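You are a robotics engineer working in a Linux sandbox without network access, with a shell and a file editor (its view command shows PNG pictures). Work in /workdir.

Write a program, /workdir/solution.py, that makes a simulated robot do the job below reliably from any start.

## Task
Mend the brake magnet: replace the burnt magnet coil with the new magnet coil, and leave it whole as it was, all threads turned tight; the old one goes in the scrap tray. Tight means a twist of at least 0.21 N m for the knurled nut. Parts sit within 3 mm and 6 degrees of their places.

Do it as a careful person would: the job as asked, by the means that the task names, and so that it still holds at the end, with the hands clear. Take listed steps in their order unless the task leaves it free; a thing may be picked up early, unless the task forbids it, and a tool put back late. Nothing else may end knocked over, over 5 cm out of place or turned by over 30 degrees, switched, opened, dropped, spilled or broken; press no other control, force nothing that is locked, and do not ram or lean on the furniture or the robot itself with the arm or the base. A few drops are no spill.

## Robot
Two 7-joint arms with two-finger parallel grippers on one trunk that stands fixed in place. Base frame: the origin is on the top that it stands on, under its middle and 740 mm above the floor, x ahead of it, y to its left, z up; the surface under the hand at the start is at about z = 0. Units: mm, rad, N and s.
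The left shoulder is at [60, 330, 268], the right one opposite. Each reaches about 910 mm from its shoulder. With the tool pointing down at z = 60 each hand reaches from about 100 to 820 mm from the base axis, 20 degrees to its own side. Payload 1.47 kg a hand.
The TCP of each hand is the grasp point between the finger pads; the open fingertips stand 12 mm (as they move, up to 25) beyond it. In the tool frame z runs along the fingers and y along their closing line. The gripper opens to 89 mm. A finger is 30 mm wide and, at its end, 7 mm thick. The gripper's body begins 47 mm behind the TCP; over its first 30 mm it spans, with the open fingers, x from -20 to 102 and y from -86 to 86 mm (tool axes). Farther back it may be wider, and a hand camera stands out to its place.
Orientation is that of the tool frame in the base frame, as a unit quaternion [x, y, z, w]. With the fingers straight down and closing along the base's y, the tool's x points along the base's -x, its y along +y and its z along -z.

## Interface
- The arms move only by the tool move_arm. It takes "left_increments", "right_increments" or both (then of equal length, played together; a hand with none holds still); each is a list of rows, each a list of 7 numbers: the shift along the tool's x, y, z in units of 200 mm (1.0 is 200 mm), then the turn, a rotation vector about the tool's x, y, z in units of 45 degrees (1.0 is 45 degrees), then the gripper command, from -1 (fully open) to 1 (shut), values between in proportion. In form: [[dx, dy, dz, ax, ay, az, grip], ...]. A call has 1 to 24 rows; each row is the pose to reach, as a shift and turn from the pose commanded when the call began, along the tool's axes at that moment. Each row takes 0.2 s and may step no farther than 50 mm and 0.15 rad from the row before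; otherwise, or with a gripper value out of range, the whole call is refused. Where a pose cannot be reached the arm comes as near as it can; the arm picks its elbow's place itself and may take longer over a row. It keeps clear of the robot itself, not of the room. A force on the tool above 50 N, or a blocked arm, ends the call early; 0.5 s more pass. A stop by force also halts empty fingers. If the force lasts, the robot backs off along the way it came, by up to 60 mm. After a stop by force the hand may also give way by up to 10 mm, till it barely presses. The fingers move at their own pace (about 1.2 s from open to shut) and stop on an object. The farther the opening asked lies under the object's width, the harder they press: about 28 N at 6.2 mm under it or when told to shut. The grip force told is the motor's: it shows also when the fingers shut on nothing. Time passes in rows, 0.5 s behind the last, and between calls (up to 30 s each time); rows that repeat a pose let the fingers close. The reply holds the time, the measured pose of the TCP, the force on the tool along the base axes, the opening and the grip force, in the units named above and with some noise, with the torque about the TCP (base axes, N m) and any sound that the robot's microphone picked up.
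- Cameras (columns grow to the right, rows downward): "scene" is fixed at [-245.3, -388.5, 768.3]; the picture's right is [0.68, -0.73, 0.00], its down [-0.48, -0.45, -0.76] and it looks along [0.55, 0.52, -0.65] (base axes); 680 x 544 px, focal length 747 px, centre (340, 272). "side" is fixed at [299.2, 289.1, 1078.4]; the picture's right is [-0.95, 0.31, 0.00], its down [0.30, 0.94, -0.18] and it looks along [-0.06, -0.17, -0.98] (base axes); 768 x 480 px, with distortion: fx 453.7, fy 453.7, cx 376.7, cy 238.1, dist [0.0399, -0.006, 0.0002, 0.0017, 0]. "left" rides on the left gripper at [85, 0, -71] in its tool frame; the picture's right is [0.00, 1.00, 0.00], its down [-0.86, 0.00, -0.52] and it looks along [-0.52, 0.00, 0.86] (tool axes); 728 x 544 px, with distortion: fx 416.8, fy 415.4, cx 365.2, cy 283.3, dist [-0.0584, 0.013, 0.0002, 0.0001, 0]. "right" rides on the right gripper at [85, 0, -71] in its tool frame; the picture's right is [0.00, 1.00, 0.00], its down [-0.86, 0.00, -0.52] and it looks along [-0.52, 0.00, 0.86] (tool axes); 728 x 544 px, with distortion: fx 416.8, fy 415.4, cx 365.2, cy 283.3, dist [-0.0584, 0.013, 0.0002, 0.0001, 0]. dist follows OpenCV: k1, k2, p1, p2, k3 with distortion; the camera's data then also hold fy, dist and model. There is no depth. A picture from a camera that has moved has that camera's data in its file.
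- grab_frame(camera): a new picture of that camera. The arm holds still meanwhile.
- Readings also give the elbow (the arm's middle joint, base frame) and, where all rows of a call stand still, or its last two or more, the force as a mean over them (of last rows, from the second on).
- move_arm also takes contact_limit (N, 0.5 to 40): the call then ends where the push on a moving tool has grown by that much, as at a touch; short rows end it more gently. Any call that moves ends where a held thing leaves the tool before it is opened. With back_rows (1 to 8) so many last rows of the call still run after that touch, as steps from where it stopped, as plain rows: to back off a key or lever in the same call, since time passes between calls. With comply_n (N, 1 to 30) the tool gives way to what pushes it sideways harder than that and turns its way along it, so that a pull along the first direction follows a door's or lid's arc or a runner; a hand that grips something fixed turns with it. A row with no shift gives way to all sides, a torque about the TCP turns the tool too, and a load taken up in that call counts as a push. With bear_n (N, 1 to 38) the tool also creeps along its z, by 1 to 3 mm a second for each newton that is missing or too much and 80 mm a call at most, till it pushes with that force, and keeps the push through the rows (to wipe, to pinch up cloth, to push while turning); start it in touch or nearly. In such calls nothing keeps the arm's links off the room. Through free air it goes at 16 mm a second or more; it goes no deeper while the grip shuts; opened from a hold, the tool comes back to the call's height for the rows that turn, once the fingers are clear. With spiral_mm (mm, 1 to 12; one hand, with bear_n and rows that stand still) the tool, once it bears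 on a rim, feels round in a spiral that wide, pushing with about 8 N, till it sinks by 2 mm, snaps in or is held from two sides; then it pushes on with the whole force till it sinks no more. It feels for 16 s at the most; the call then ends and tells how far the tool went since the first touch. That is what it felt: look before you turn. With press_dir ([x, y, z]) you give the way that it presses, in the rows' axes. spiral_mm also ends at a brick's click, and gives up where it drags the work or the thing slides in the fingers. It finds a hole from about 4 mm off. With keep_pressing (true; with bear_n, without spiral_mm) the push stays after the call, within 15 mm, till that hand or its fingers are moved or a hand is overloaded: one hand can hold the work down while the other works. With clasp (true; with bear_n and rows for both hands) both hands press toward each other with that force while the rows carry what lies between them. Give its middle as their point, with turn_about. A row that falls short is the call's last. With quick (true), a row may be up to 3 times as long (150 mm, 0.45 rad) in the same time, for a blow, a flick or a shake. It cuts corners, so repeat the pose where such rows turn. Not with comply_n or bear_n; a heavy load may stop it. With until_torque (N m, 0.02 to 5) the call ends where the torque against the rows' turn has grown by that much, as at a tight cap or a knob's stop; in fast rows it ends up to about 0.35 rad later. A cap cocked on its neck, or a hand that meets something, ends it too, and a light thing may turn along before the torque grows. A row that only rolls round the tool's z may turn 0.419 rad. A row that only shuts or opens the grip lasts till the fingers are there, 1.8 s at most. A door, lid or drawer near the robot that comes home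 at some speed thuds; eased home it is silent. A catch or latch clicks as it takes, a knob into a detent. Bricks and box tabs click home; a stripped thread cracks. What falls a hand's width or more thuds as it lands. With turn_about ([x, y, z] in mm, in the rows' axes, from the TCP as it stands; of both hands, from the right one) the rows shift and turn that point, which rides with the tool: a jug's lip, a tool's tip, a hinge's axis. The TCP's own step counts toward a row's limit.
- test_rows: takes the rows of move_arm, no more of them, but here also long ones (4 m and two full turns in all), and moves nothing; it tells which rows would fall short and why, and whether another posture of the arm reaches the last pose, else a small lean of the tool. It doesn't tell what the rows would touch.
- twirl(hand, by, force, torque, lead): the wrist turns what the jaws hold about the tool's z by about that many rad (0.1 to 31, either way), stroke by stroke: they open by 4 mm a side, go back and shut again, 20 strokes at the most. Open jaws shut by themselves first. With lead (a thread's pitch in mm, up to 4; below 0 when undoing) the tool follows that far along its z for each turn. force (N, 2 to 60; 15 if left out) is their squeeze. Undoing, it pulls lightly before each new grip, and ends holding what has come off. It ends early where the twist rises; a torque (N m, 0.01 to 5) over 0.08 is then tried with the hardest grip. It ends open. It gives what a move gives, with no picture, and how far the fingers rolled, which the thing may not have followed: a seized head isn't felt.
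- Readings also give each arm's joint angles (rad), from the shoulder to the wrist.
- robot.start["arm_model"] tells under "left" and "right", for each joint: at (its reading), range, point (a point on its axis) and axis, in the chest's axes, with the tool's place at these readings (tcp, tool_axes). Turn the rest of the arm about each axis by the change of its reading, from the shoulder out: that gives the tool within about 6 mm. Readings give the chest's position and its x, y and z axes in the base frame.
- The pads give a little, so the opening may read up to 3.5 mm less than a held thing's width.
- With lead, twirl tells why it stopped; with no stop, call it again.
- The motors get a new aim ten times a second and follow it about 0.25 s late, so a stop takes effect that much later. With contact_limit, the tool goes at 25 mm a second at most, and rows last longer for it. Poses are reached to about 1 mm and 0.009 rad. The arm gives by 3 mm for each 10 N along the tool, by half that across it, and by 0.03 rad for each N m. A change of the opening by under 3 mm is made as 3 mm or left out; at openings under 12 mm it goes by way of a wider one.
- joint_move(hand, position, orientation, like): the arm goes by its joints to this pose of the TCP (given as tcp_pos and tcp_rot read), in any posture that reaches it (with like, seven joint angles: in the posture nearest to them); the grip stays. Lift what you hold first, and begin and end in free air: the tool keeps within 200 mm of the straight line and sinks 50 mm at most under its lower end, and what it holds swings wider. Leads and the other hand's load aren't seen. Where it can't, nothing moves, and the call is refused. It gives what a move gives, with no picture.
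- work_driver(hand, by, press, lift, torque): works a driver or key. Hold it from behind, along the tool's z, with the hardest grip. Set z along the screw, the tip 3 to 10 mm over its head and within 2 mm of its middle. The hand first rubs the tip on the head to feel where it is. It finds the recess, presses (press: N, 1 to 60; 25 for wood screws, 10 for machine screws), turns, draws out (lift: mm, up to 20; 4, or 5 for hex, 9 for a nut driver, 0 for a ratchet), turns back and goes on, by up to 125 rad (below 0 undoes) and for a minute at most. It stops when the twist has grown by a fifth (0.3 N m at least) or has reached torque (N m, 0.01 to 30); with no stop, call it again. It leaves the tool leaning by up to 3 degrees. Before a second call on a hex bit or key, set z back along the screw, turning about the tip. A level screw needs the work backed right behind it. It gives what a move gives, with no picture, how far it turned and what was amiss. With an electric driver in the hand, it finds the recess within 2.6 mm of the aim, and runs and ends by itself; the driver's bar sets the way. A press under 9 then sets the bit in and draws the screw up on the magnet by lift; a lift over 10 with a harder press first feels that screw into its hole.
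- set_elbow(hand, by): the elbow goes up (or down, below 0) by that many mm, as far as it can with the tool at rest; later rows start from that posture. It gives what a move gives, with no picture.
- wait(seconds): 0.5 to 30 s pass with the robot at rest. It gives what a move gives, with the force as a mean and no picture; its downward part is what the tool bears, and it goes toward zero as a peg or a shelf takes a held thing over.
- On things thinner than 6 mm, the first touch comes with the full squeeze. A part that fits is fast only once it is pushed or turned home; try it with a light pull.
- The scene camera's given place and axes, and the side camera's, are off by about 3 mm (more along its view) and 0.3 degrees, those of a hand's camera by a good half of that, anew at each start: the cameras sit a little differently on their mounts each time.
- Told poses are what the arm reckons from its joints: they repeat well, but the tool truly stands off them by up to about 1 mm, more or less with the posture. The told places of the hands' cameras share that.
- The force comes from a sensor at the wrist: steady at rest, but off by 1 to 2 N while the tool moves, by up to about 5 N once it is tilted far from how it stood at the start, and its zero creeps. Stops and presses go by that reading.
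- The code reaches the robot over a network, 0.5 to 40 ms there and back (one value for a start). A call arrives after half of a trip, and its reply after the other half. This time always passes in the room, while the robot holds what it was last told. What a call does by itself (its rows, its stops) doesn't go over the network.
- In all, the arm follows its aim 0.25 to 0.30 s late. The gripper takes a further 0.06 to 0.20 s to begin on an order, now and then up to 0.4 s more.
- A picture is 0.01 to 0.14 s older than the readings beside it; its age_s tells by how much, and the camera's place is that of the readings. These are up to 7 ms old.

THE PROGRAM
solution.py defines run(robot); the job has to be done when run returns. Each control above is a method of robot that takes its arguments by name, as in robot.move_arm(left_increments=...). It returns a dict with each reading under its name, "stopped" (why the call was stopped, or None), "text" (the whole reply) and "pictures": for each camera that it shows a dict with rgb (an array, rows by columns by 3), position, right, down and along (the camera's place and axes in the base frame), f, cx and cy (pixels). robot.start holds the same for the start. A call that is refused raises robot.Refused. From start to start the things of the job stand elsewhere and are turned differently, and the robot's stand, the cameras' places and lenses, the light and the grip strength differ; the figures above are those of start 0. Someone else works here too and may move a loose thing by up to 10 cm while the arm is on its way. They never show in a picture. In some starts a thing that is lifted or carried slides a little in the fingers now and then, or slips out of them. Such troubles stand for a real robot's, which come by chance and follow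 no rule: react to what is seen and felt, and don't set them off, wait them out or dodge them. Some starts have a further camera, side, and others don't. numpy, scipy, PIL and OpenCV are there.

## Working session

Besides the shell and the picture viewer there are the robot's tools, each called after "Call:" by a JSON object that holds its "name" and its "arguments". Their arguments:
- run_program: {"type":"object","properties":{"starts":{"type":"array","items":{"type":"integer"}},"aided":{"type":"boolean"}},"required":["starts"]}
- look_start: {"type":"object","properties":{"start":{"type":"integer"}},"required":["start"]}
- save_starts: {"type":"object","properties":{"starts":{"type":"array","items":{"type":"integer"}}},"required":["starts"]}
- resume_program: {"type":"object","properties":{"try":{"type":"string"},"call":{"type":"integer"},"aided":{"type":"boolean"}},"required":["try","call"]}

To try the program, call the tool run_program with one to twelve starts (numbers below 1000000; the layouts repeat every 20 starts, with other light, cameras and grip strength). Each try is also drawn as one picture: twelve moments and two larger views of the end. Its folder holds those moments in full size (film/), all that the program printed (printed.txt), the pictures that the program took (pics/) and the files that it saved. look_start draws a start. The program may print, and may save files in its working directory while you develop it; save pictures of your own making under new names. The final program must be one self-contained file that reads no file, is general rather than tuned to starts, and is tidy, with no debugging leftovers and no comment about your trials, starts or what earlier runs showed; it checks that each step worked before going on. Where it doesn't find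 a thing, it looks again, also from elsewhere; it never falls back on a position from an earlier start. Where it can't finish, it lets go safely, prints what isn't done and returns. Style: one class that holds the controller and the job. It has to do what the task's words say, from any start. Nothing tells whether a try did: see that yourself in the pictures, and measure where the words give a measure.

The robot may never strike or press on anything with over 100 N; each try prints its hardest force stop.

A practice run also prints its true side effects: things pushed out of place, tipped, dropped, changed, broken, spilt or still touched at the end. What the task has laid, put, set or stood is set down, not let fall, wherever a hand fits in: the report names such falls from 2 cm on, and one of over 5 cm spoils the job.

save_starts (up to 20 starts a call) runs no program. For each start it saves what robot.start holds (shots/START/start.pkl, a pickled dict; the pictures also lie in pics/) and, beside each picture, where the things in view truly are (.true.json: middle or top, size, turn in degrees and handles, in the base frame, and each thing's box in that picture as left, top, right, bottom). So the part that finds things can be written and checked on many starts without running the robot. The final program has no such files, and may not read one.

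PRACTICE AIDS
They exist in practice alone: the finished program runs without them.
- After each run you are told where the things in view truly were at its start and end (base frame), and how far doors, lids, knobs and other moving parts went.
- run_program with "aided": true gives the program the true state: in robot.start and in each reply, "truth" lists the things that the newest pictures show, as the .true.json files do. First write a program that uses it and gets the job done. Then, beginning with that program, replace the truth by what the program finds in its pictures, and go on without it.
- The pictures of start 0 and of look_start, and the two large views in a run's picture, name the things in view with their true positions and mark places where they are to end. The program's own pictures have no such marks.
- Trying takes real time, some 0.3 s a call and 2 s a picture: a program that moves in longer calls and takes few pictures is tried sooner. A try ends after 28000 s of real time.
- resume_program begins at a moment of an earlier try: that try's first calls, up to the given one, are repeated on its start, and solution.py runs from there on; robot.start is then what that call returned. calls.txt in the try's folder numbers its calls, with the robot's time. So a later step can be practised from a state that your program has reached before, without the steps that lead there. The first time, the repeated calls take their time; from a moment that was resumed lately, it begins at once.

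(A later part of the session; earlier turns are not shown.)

View /workdir/view/m_scene0.jpg

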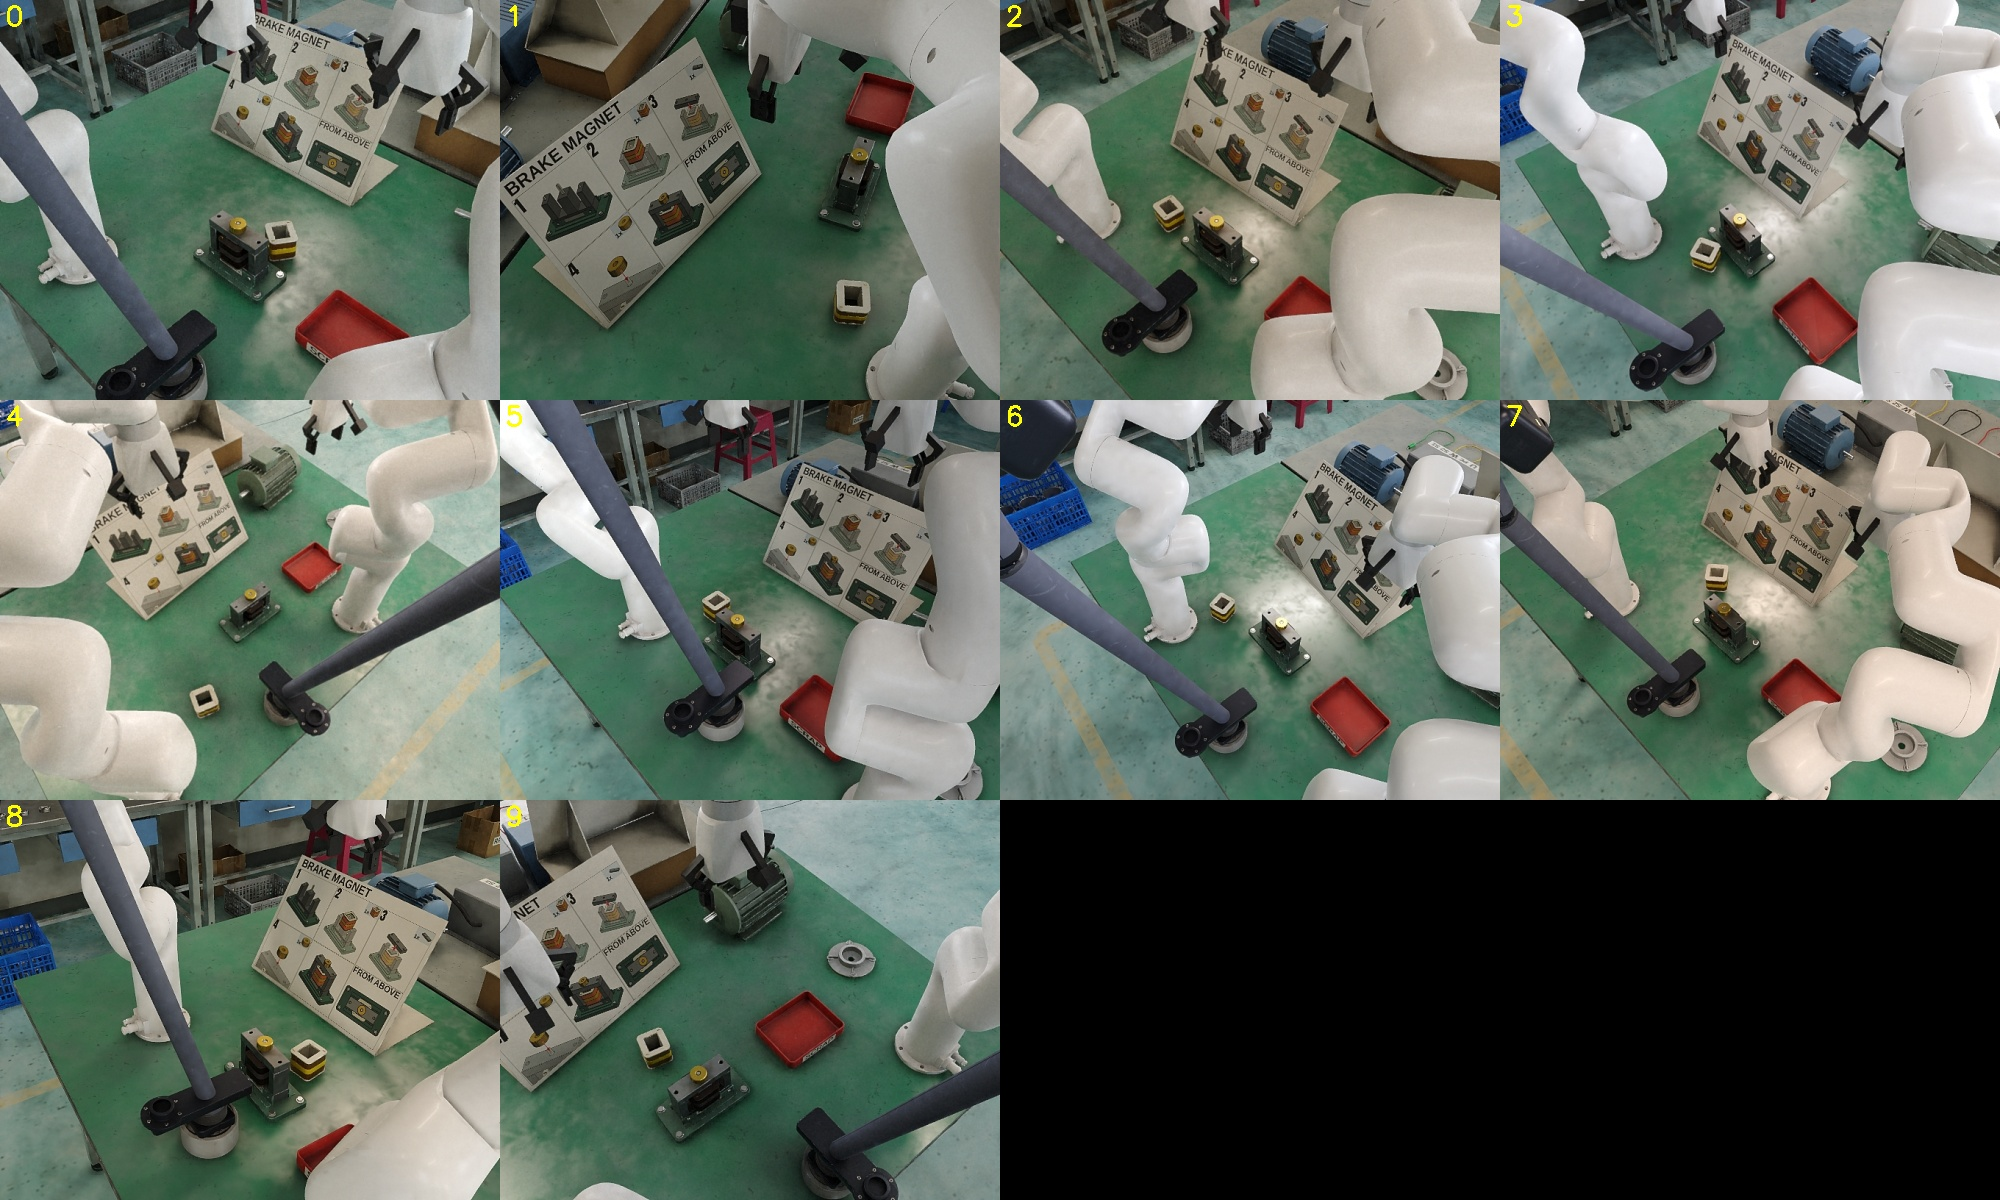

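View /workdir/view/m_scene1.jpg

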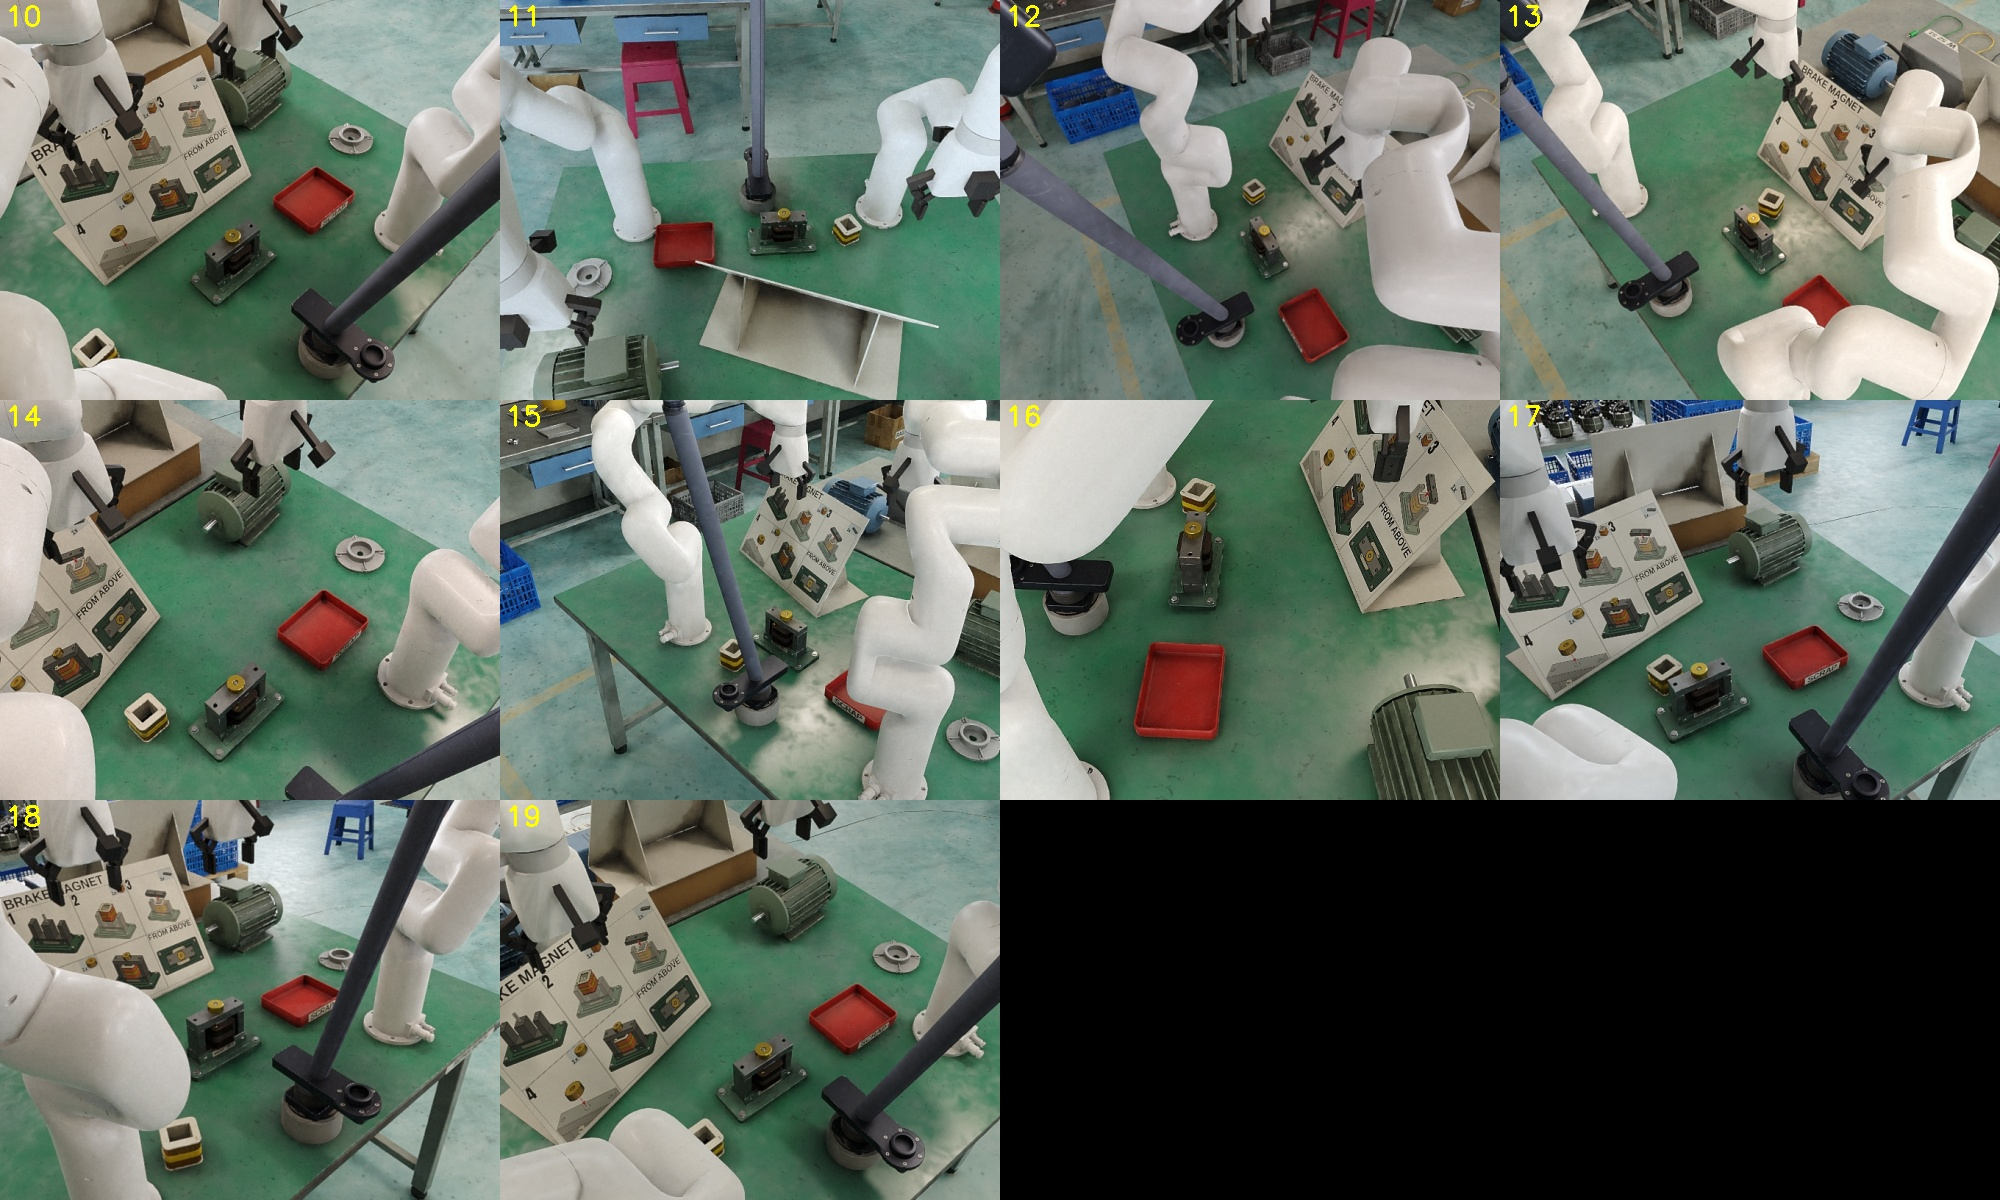

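```bash
cd /workdir; cat > dev/crop.py <<'E'
import sys, cv2
f,x0,y0,x1,y1,s,o=sys.argv[1],*map(int,sys.argv[2:6]),float(sys.argv[6]),sys.argv[7]
im=cv2.imread(f)[y0:y1,x0:x1]
cv2.imwrite(o,cv2.resize(im,None,fx=s,fy=s,interpolation=cv2.INTER_CUBIC))
E
python3 - <<'E'
import cv2, numpy as np
ims=[cv2.rotate(cv2.imread(f'/workdir/shots/{s}/pics/000_left.png'),cv2.ROTATE_180) for s in (2,19,7,11)]
cv2.imwrite('/workdir/view/a.png',np.vstack([np.hstack(ims[:2]),np.hstack(ims[2:])]))
E
python3 dev/crop.py shots/1/pics/000_scene.png 0 50 370 450 3 view/b.png
```

```text
(no output)
```

View /workdir/view/a.png

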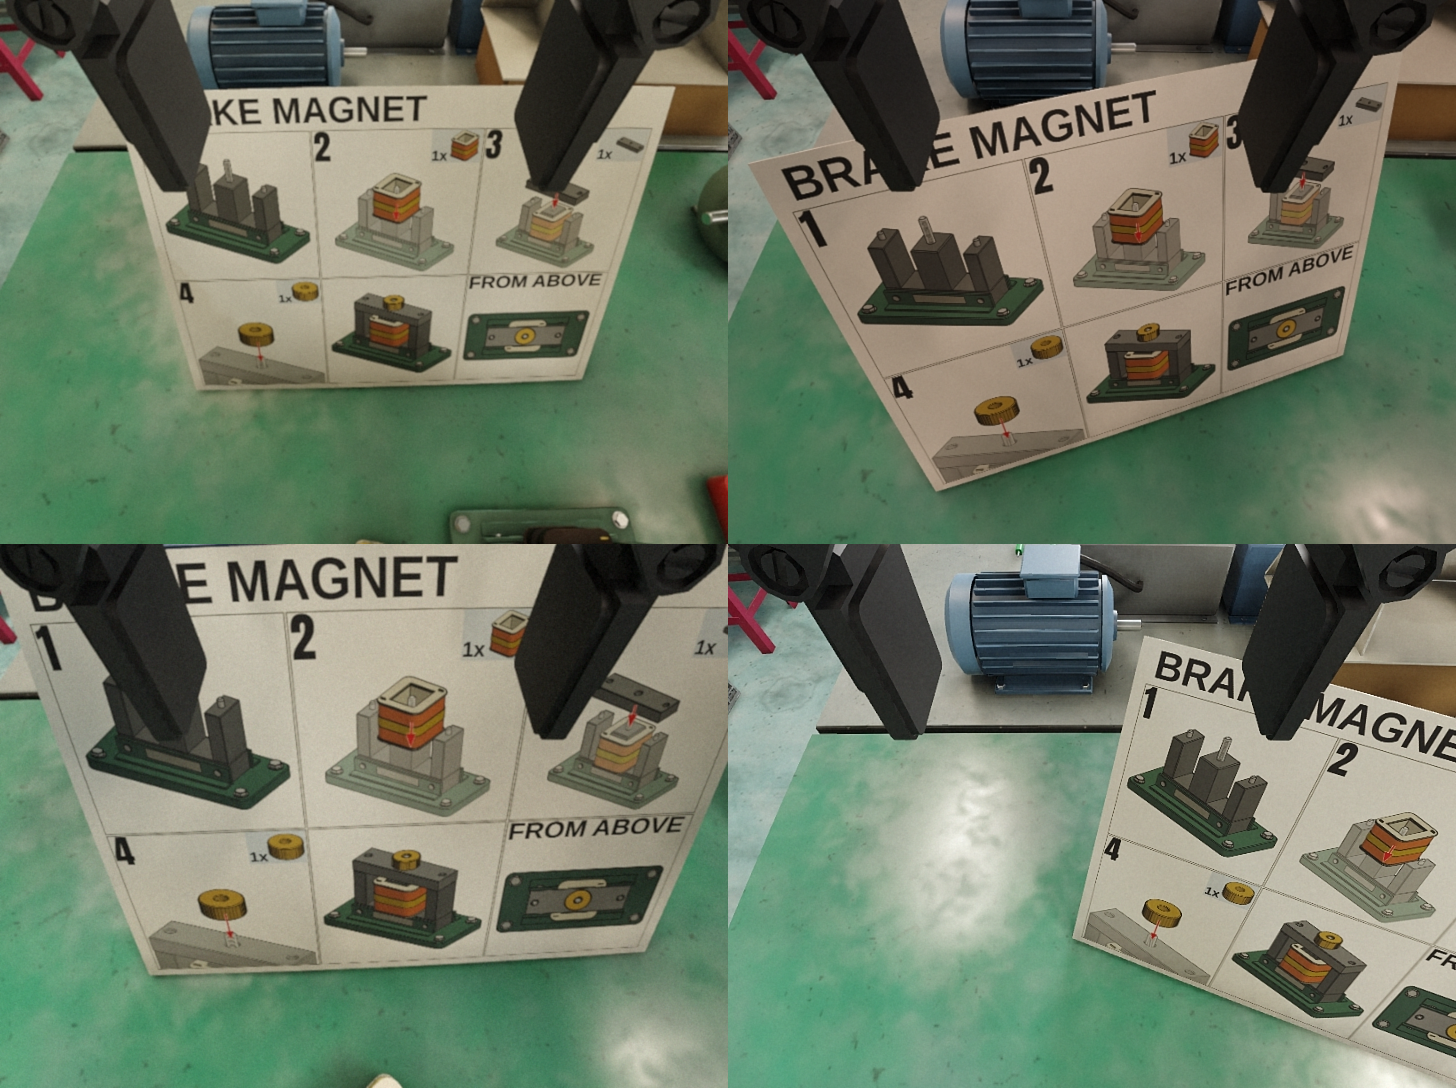

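View /workdir/view/b.png

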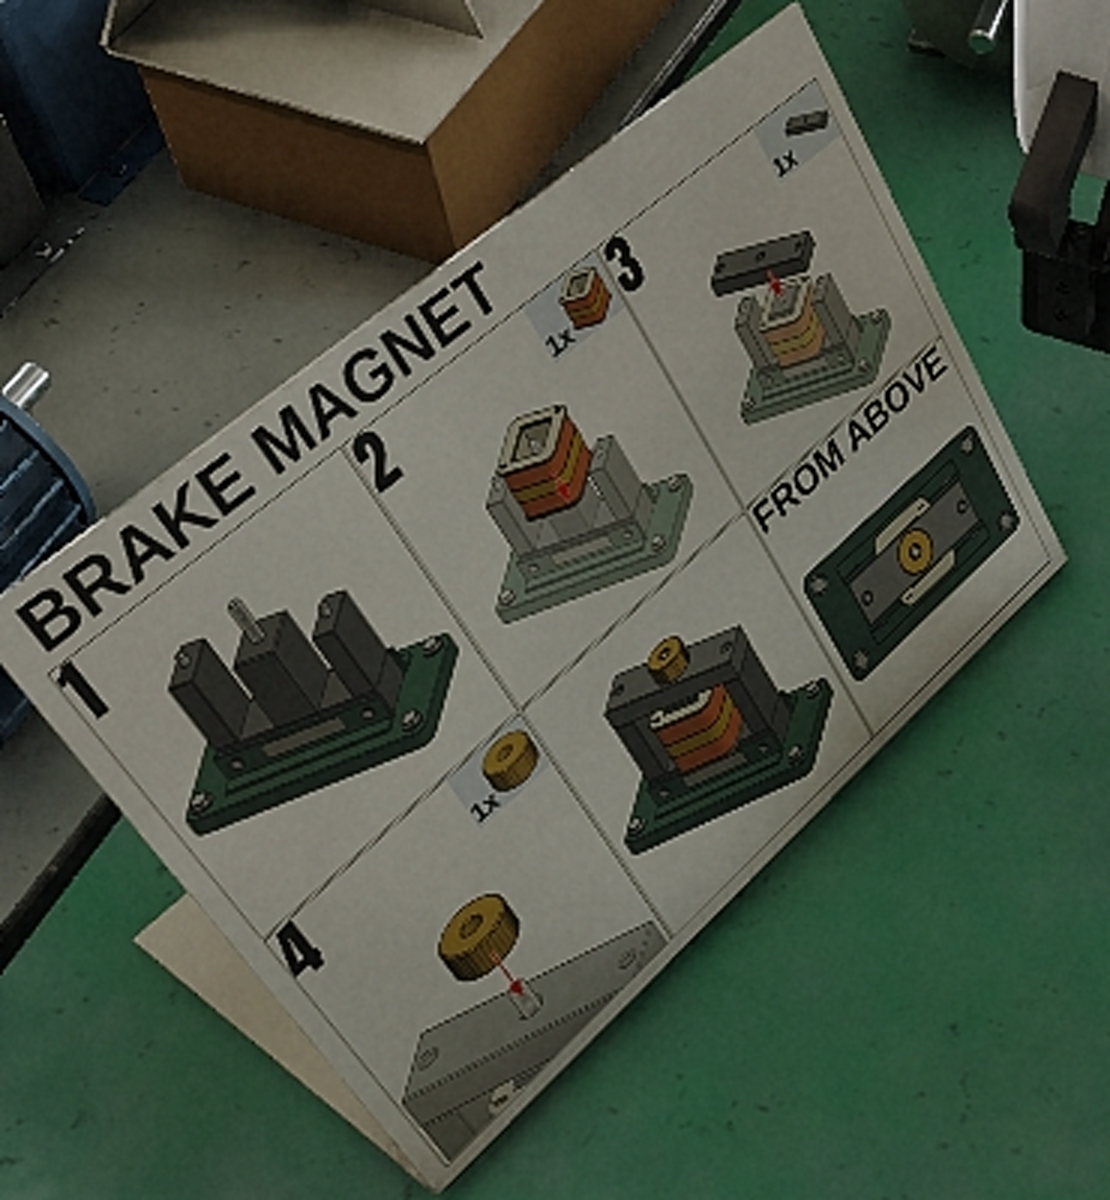

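```bash
cd /workdir; cat > dev/base.py <<'E'
import numpy as np, cv2, pickle, os, time
from scipy.spatial.transform import Rotation as Rot

def down(yaw, lean=0.0):
    """tool pointing down, tool x (camera side) at yaw degrees"""
    a=np.radians(yaw)
    x=np.array([np.cos(a),np.sin(a),0]); z=np.array([0,0,-1.]); y=np.cross(z,x)
    return np.column_stack([x,y,z])@Rot.from_rotvec([0,np.radians(lean),0]).as_matrix()

class B:
    def __init__(s,robot):
        s.r=robot; s.last=robot.start; s.grip={h:1-2*min(1,s.last[h+'_width']/89) for h in('left','right')}; s.n=0; s.log=[]
        for h in s.grip:
            if s.last[h+'_grasp_force']>5: s.grip[h]=1
    def pose(s,h):
        return np.array(s.last[h+'_tcp_pos'],float), Rot.from_quat(s.last[h+'_tcp_rot']).as_matrix()
    def show(s,h,tag=''):
        l=s.last; p,R=s.pose(h)
        print(f"[{tag}] t={l['time_s']} p={p} yaw={np.degrees(np.arctan2(R[1,0],R[0,0])):.1f} z={np.round(R[:,2],3)} F={l[h+'_contact_force']} T={l[h+'_wrist_torque']} w={l[h+'_width']} g={l[h+'_grasp_force']} q={l[h+'_joint angles']} el={l[h+'_elbow']} stop={l['stopped']}")
    def call(s,name,**k):
        r=getattr(s.r,name)(**k); s.last=r; return r
    def extra(s):
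        keys=('time_s','left_','right_','chest')
        print('   TEXT:',[l for l in s.last['text'].split('\n') if not l.startswith(keys)])
    def move(s,h,p,R=None,step=40,**k):
        p0,R0=s.pose(h); p=np.array(p,float)
        if R is None: R=R0
        d=R0.T@(p-p0); w=Rot.from_matrix(R0.T@R).as_rotvec()
        n=int(max(1,np.ceil(np.linalg.norm(d)/step),np.ceil(np.linalg.norm(w)/0.14)))
        m=min(n,22)
        rows=[[*(d*i/n/200),*(w*i/n/(np.pi/4)),s.grip[h]] for i in range(1,m+1)]
        rows=[[float(v) for v in r] for r in rows]
        s.call('move_arm',**{h+'_increments':rows},**k)
        if m<n and not s.last['stopped']: return s.move(h,p,R,step,**k)
        return s.last
    def width(s,h,w):
        s.grip[h]=float(np.clip(1-2*w/89,-1,1))
        return s.call('move_arm',**{h+'_increments':[[0,0,0,0,0,0,s.grip[h]]]})
    def snap(s,cam,tag):
        r=s.r.grab_frame(camera=cam)
        pic=r['pictures'][cam]
        d={k:v for k,v in r.items() if k!='pictures'}
        pickle.dump({'pic':pic,'reply':d,'cam':cam},open(f'snap_{s.n:03d}_{tag}.pkl','wb')); s.n+=1
        return pic
    def truth(s,name,r=None):
        for t in (r or s.r.start)['truth']:
            if t['name']==name and 'centre' in t: return t
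E
cat > dev/e1.py <<'E'
def run(robot):
    b=B(robot); h='left'
    print(robot.start.keys()); print(robot.start['truth'])
    print([a for a in dir(robot) if not a.startswith('_')])
    m=np.array([245,100,0.])
    b.move('right',[376,-300,370]); b.show('right')
    b.move(h,[300,150,330],down(-135)); b.show(h); b.extra(); print(b.last.keys(), b.last.get('pictures',{}).keys())
    b.move(h,m+[0,0,300],down(-90)); b.show(h); b.snap(h,'hi')
    b.move(h,m+[0,0,200],down(-90)); b.show(h); b.snap(h,'mid')
    b.move(h,m+[0,0,150],down(-90)); b.show(h); b.snap(h,'lo')
    b.move(h,m+[0,0,150],down(0)); b.show(h); b.snap(h,'lo0')
    b.move(h,m+[0,0,150],down(-180)); b.show(h); b.snap(h,'lo180')
    b.move(h,m+[0,0,150],down(-90)); b.show(h)
    b.width(h,45); b.show(h)
    b.move(h,m+[0,0,128],down(-90)); b.show(h); b.snap(h,'pre')
    b.move(h,m+[0,0,122],down(-90),contact_limit=5); b.show(h)
    b.width(h,20); b.show(h,'grip'); b.snap(h,'grip'); b.snap('scene','grip')
E
cat dev/base.py dev/e1.py > solution.py
```

```text
(no output)
```

Call:
{"name": "run_program", "arguments": {"starts": [0], "aided": true}}

```text
start 0: the program ran to its end; ended at 24 s after 21 calls; force stops 0; side effects: brake keeper is still touched; picture: runs/002_start0/film.png
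truly, at the start (base frame, mm): magnet coil middle [334.0, 75.0, 24.0], turned 144.0 degrees; keeper bar middle [245.0, 100.0, 94.0], turned -90.0 degrees; knurled nut middle [245.0, 100.0, 109.0], turned -90.0 degrees; burnt magnet coil middle [245.0, 100.0, 58.0], turned -90.0 degrees; scrap tray top [250.0, -150.0, 4.0], turned -90.0 degrees; leaflet middle [621.0, 258.0, 133.0], turned -90.0 degrees; scrap tray middle [250.0, -150.0, 15.0], turned -90.0 degrees; brake motor middle [598.0, -270.0, 82.0], turned -82.0 degrees
truly, at the end (base frame, mm): magnet coil middle [334.0, 75.0, 24.0], turned 144.0 degrees; keeper bar middle [245.0, 100.0, 94.0], turned -90.0 degrees; knurled nut middle [245.0, 100.0, 109.0], turned -90.0 degrees; burnt magnet coil middle [245.0, 100.0, 58.0], turned -90.0 degrees; scrap tray top [250.0, -150.0, 4.0], turned -90.0 degrees; scrap tray middle [250.0, -150.0, 15.0], turned -90.0 degrees; brake motor middle [598.0, -270.0, 82.0], turned -82.0 degrees; end shield middle [325.0, -380.0, 12.0], turned 4.0 degrees; leaflet middle [621.0, 258.0, 133.0], turned -90.0 degrees
time_s', 'left_tcp_pos', 'left_tcp_rot', 'left_contact_force', 'left_wrist_torque', 'left_width', 'left_grasp_force', 'left_joint angles', 'left_elbow', 'right_tcp_pos', 'right_tcp_rot', 'right_contact_force', 'right_wrist_torque', 'right_width', 'right_grasp_force', 'right_joint angles', 'right_elbow', "left joints allow a turn about the tool's z of", 'chest position', 'chest axes', 'truth', 'pictures']) dict_keys([])
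[] t=5.9 p=[245.4 100.1 299.8] yaw=-90.0 z=[ 0.001  0.001 -1.   ] F=[0.2, -0.2, 0.0] T=[0.03, 0.03, 0.0] w=88.8 g=0.1 q=[1.108, -0.644, -0.161, 2.393, -0.101, 1.389, -0.572] el=[6.9, 453.9, 533.1] stop=None
[] t=7.1 p=[244.5  99.7 200.6] yaw=-90.2 z=[ 0.     0.003 -1.   ] F=[-0.1, -0.1, 0.1] T=[0.01, -0.01, 0.0] w=88.8 g=0.1 q=[1.112, -0.6, -0.195, 2.649, -0.126, 1.089, -0.565] el=[15.0, 444.9, 538.8] stop=None
[] t=8.0 p=[244.8  99.9 149.6] yaw=-89.7 z=[-0.001 -0.007 -1.   ] F=[0.0, -0.1, 0.1] T=[0.01, 0.0, 0.0] w=88.8 g=0.1 q=[1.1, -0.524, -0.215, 2.756, -0.127, 0.899, -0.572] el=[23.9, 426.0, 547.0] stop=None
[] t=10.9 p=[244.7  99.8 149.5] yaw=0.0 z=[ 0.004  0.    -1.   ] F=[-0.1, -0.3, 0.2] T=[0.02, -0.02, 0.01] w=88.8 g=0.1 q=[0.799, -0.513, 0.098, 2.756, 0.058, 0.895, 0.848] el=[-11.9, 397.0, 549.0] stop=None
[] t=16.6 p=[244.5 100.3 149.7] yaw=179.9 z=[ 0.  0. -1.] F=[0.2, -0.2, -0.1] T=[0.01, 0.03, 0.0] w=88.8 g=0.0 q=[1.419, -0.583, -0.527, 2.742, -0.349, 0.948, -1.969] el=[67.0, 456.1, 537.9] stop=None
[] t=19.5 p=[245.1  99.8 150.8] yaw=-89.8 z=[-0.003 -0.    -1.   ] F=[0.3, -0.1, 0.1] T=[0.01, 0.04, 0.0] w=88.8 g=0.0 q=[1.11, -0.52, -0.22, 2.747, -0.136, 0.911, -0.565] el=[24.9, 426.0, 547.9] stop=None
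[] t=20.9 p=[245.1  99.8 150.8] yaw=-89.7 z=[-0.003 -0.    -1.   ] F=[0.2, -0.2, 0.2] T=[0.02, 0.04, 0.0] w=45.1 g=0.0 q=[1.11, -0.52, -0.22, 2.747, -0.136, 0.911, -0.564] el=[24.9, 426.0, 547.9] stop=None
[] t=21.6 p=[244.6 100.6 127.9] yaw=-90.2 z=[-0.004  0.001 -1.   ] F=[0.1, -0.1, 0.1] T=[0.02, 0.01, 0.0] w=45.1 g=0.0 q=[1.108, -0.469, -0.229, 2.784, -0.138, 0.824, -0.576] el=[31.8, 412.9, 553.0] stop=None
[] t=22.7 p=[245.9  99.8 121.6] yaw=-90.2 z=[ 0.004  0.001 -1.   ] F=[0.2, -0.1, -0.3] T=[0.02, 0.02, 0.0] w=45.1 g=0.1 q=[1.107, -0.45, -0.225, 2.794, -0.143, 0.792, -0.571] el=[34.1, 408.1, 553.9] stop=None
[grip] t=24.0 p=[244.8  99.4 121.6] yaw=-90.2 z=[ 0.001  0.001 -1.   ] F=[-2.8, -0.6, 0.0] T=[-0.25, -0.18, -0.02] w=34.0 g=27.8 q=[1.108, -0.45, -0.225, 2.794, -0.141, 0.794, -0.571] el=[34.1, 408.1, 553.9] stop=None
```

```bash
cd /workdir; ls runs/002_start0 runs/002_start0/*/; cat runs/002_start0/calls.txt; head -c 4000 runs/002_start0/printed.txt
```

```text
runs/002_start0:
calls.txt
film
film.png
pics
printed.txt
snap_000_hi.pkl
snap_001_mid.pkl
snap_002_lo.pkl
snap_003_lo0.pkl
snap_004_lo180.pkl
snap_005_pre.pkl
snap_006_grip.pkl
snap_007_grip.pkl
solution.py

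runs/002_start0/film/:
00_0s.png
01_6s.png
02_6s.png
03_11s.png
04_11s.png
05_17s.png
06_17s.png
07_23s.png
08_23s.png
09_24s.png
10_24s.png
11_24s.png

runs/002_start0/pics/:
000_left.json
000_left.png
000_right.json
000_right.png
000_scene.json
000_scene.png
000_side.json
000_side.png
005_left.json
005_left.png
007_left.json
007_left.png
009_left.json
009_left.png
012_left.json
012_left.png
016_left.json
016_left.png
020_left.json
020_left.png
024_left.json
024_left.png
025_scene.json
025_scene.png
1 2.4 s move_arm
2 4.2 s move_arm
3 5.9 s move_arm
4 5.9 s grab_frame
5 7.1 s move_arm
6 7.1 s grab_frame
7 8.0 s move_arm
8 8.0 s grab_frame
9 10.9 s move_arm
10 10.9 s grab_frame
11 15.9 s move_arm
12 16.6 s move_arm
13 16.6 s grab_frame
14 19.5 s move_arm
15 20.9 s move_arm
16 21.6 s move_arm
17 21.6 s grab_frame
18 22.7 s move_arm
19 24.0 s move_arm
20 24.0 s grab_frame
21 24.0 s grab_frame
dict_keys(['stopped', 'text', 'time_s', 'left_tcp_pos', 'left_tcp_rot', 'left_contact_force', 'left_wrist_torque', 'left_width', 'left_grasp_force', 'left_joint angles', 'left_elbow', 'right_tcp_pos', 'right_tcp_rot', 'right_contact_force', 'right_wrist_torque', 'right_width', 'right_grasp_force', 'right_joint angles', 'right_elbow', 'chest position', 'chest axes', 'truth', 'pictures', 'arm_model'])
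[{'name': 'magnet coil', 'centre': [334.0, 75.0, 24.0], 'size': [54.0, 57.0, 48.0], 'yaw': 144.0, 'tilt': 0, 'foot_top_z': [0.0, 48.0]}, {'name': 'keeper bar', 'centre': [245.0, 100.0, 94.0], 'size': [112.0, 34.0, 16.0], 'yaw': -90.0, 'tilt': 0, 'foot_top_z': [86.0, 102.0]}, {'name': 'knurled nut', 'centre': [245.0, 100.0, 109.0], 'size': [29.0, 29.0, 14.0], 'yaw': -90.0, 'tilt': 0, 'foot_top_z': [102.0, 116.0]}, {'name': 'burnt magnet coil', 'centre': [245.0, 100.0, 58.0], 'size': [54.0, 57.0, 48.0], 'yaw': -90.0, 'tilt': 0, 'foot_top_z': [34.0, 82.0]}, {'name': 'scrap tray', 'top': [250.0, -150.0, 4.0], 'size': [144.0, 114.0], 'yaw': -90.0}, {'name': 'leaflet', 'centre': [621.0, 258.0, 133.0], 'size': [420.0, 193.0, 265.0], 'yaw': -90.0, 'tilt': 0, 'foot_top_z': [0.0, 265.0]}, {'name': 'scrap tray', 'centre': [250.0, -150.0, 15.0], 'size': [150.0, 120.0, 30.0], 'yaw': -90.0, 'tilt': 0, 'foot_top_z': [0.0, 30.0]}, {'name': 'brake motor', 'centre': [598.0, -270.0, 82.0], 'size': [253.0, 137.0, 163.0], 'yaw': -82.0, 'tilt': 0, 'foot_top_z': [0.0, 163.0]}]
['Refused', 'start']
[] t=2.4 p=[ 376.3 -299.8  370.1] yaw=180.0 z=[ 0.  0. -1.] F=[0.0, 0.2, 0.2] T=[-0.04, 0.02, 0.0] w=88.8 g=0.1 q=[0.82, -0.628, -0.487, 2.112, -0.279, 1.6, -2.733] el=[-14.0, -445.1, 531.9] stop=None
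[] t=4.2 p=[299.8 150.  330.2] yaw=-135.0 z=[-0.001  0.002 -1.   ] F=[0.5, -0.1, -0.3] T=[0.01, 0.07, 0.01] w=88.8 g=0.0 q=[1.279, -0.696, -0.436, 2.283, -0.276, 1.511, -1.401] el=[38.0, 481.0, 523.0] stop=None
   TEXT: ["left joints allow a turn about the tool's z of: [2.793, -5.585]"]
dict_keys(['stopped', 'text', 'time_s', 'left_tcp_pos', 'left_tcp_rot', 'left_contact_force', 'left_wrist_torque', 'left_width', 'left_grasp_force', 'left_joint angles', 'left_elbow', 'right_tcp_pos', 'right_tcp_rot', 'right_contact_force', 'right_wrist_torque', 'right_width', 'right_grasp_force', 'right_joint angles', 'right_elbow', "left joints allow a turn about the tool's z of", 'chest position', 'chest axes', 'truth', 'pictures']) dict_keys([])
[] t=5.9 p=[245.4 100.1 299.8] yaw=-90.0 z=[ 0.001  0.001 -1.   ] F=[0.2, -0.2, 0.0] T=[0.03, 0.03, 0.0] w=88.8 g=0.1 q=[1.108, -0.644, -0.161, 2.393, -0.101, 1.389, -0.572] el=[6.9, 453.9, 533.1] stop=None
[] t=7.1 p=[244.5  99.7 200.6] yaw=-90.2 z=[ 0.     0.003 -1.   ] F=[-0.1, -0.1, 0.1] T=[0.01, -0.01, 0.0] w=88.8 g=0.1 q=[1.112, -0.6, -0.195, 2.649, -0.126, 1.089, -0.565] el=[15.0, 444.9, 538.8] stop=None
[] t=8.0 p=[244.8  99.9 149.6] yaw=-89.7 z=[-0.001 -0.007 -1.   ] F=[0.0, -0.1, 0.1] T=[0.01, 0.0, 0.0] w=88.8 g=0.1 q=[1.1, -0.524, -0.215, 2.756, -0.127, 0.899, -0.572] el=[23.9, 426.0, 547.0] stop=None
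[] t=10.9 p=[244.7  99.8 149.5] yaw=0.0 z=[ 0.004  0.    -1.   ] F=[-0.1, -0.3, 0.2] T=[0.02, -0.02, 0.01] w=88.8 g=0.1 q=[0.799, -0.513, 0.098, 2.756, 0.058, 0.895, 0.848] el=[-11.9, 397.0, 549.0] stop=None
[] t=16.6 p=[244.5 100.3 149.7] yaw=179.9 z=[ 0.  0. -1.] F=[0.2, -0.2, -0.1] T=[0.01, 0.03, 0.0] w=88.8 g=0.0 q=[1.419, -0.583, -0.527, 2.742, -0.349, 0.948, -1.969] el=[67.0, 456.1, 537.9] stop=None
[] t=19.5 p=[245.1  99.8 150.8] yaw=-89.8 z=[-0.003 -0.    -1.   ] F=[0.3, -0.1, 0.1] T=[0.01, 0.04, 0.0] w=88.8 g=0.0 q=[1.11, -0.52, -0.22, 2.747, -0.136, 0.911, -0.565] el=[24.9, 426.0, 547.9] stop=None
[] t=20.9 p=[245.1  99.8 150.8] yaw=-89.7 z=[-0.003 -0.    -1.   ] F=[0.2, -0.2, 0.2] T=[0.02, 0.04, 0.0] w=45.1 g=0.0 q=[1.11, -0.52, -0.22, 2.747, -0.136, 0.911, -0.564] el=[24.9, 426.0, 547.9] stop=None
[] t=21.6 p=[244.6 100.6 127.9] yaw=-90.2 z=[-0.004  0.001 -1.   ] F=[0.1, -0.1, 0.1] T=[0.02, 0.01, 0.0] w=45.1 g=0.0 q=
```

View /workdir/runs/002_start0/film.png

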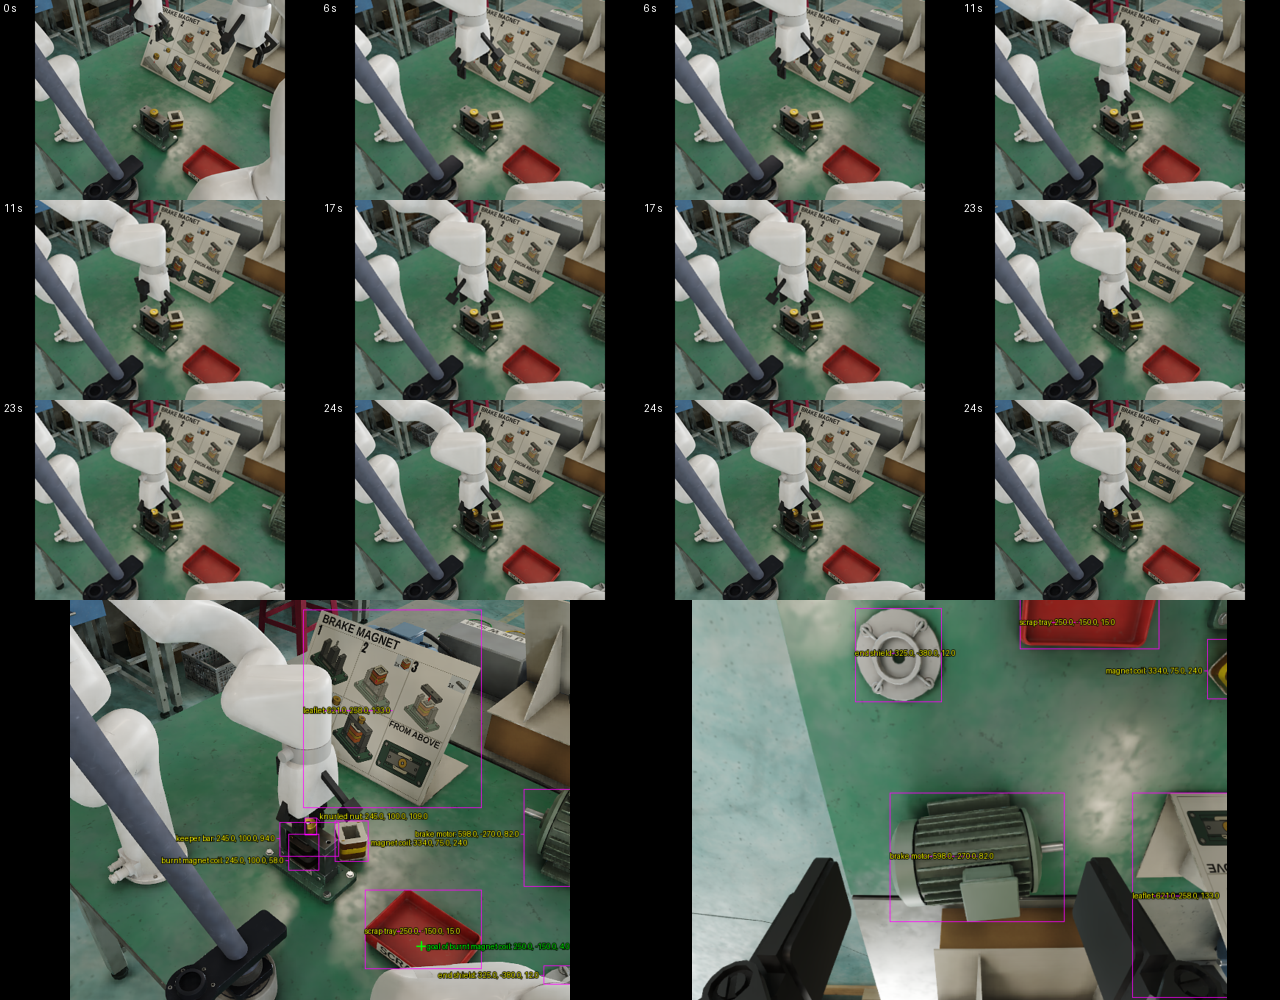

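```bash
cd /workdir; cat > dev/grid.py <<'E'
import sys, cv2, numpy as np, pickle
out=sys.argv[1]; cols=int(sys.argv[2]); sc=float(sys.argv[3]); ims=[]
for f in sys.argv[4:]:
    im=cv2.cvtColor(pickle.load(open(f,'rb'))['pic']['rgb'],cv2.COLOR_RGB2BGR) if f.endswith('.pkl') else cv2.imread(f)
    im=cv2.resize(im,(int(728*sc),int(544*sc)),interpolation=cv2.INTER_AREA)
    cv2.putText(im,f.split('/')[-1][:-4],(5,18),0,0.55,(0,255,255),1); ims.append(im)
while len(ims)%cols: ims.append(ims[0]*0)
cv2.imwrite(out,np.vstack([np.hstack(ims[i:i+cols]) for i in range(0,len(ims),cols)]))
E
python3 dev/grid.py view/a.png 2 1 runs/002_start0/snap_00[0-6]*.pkl
```

```text
(no output)
```

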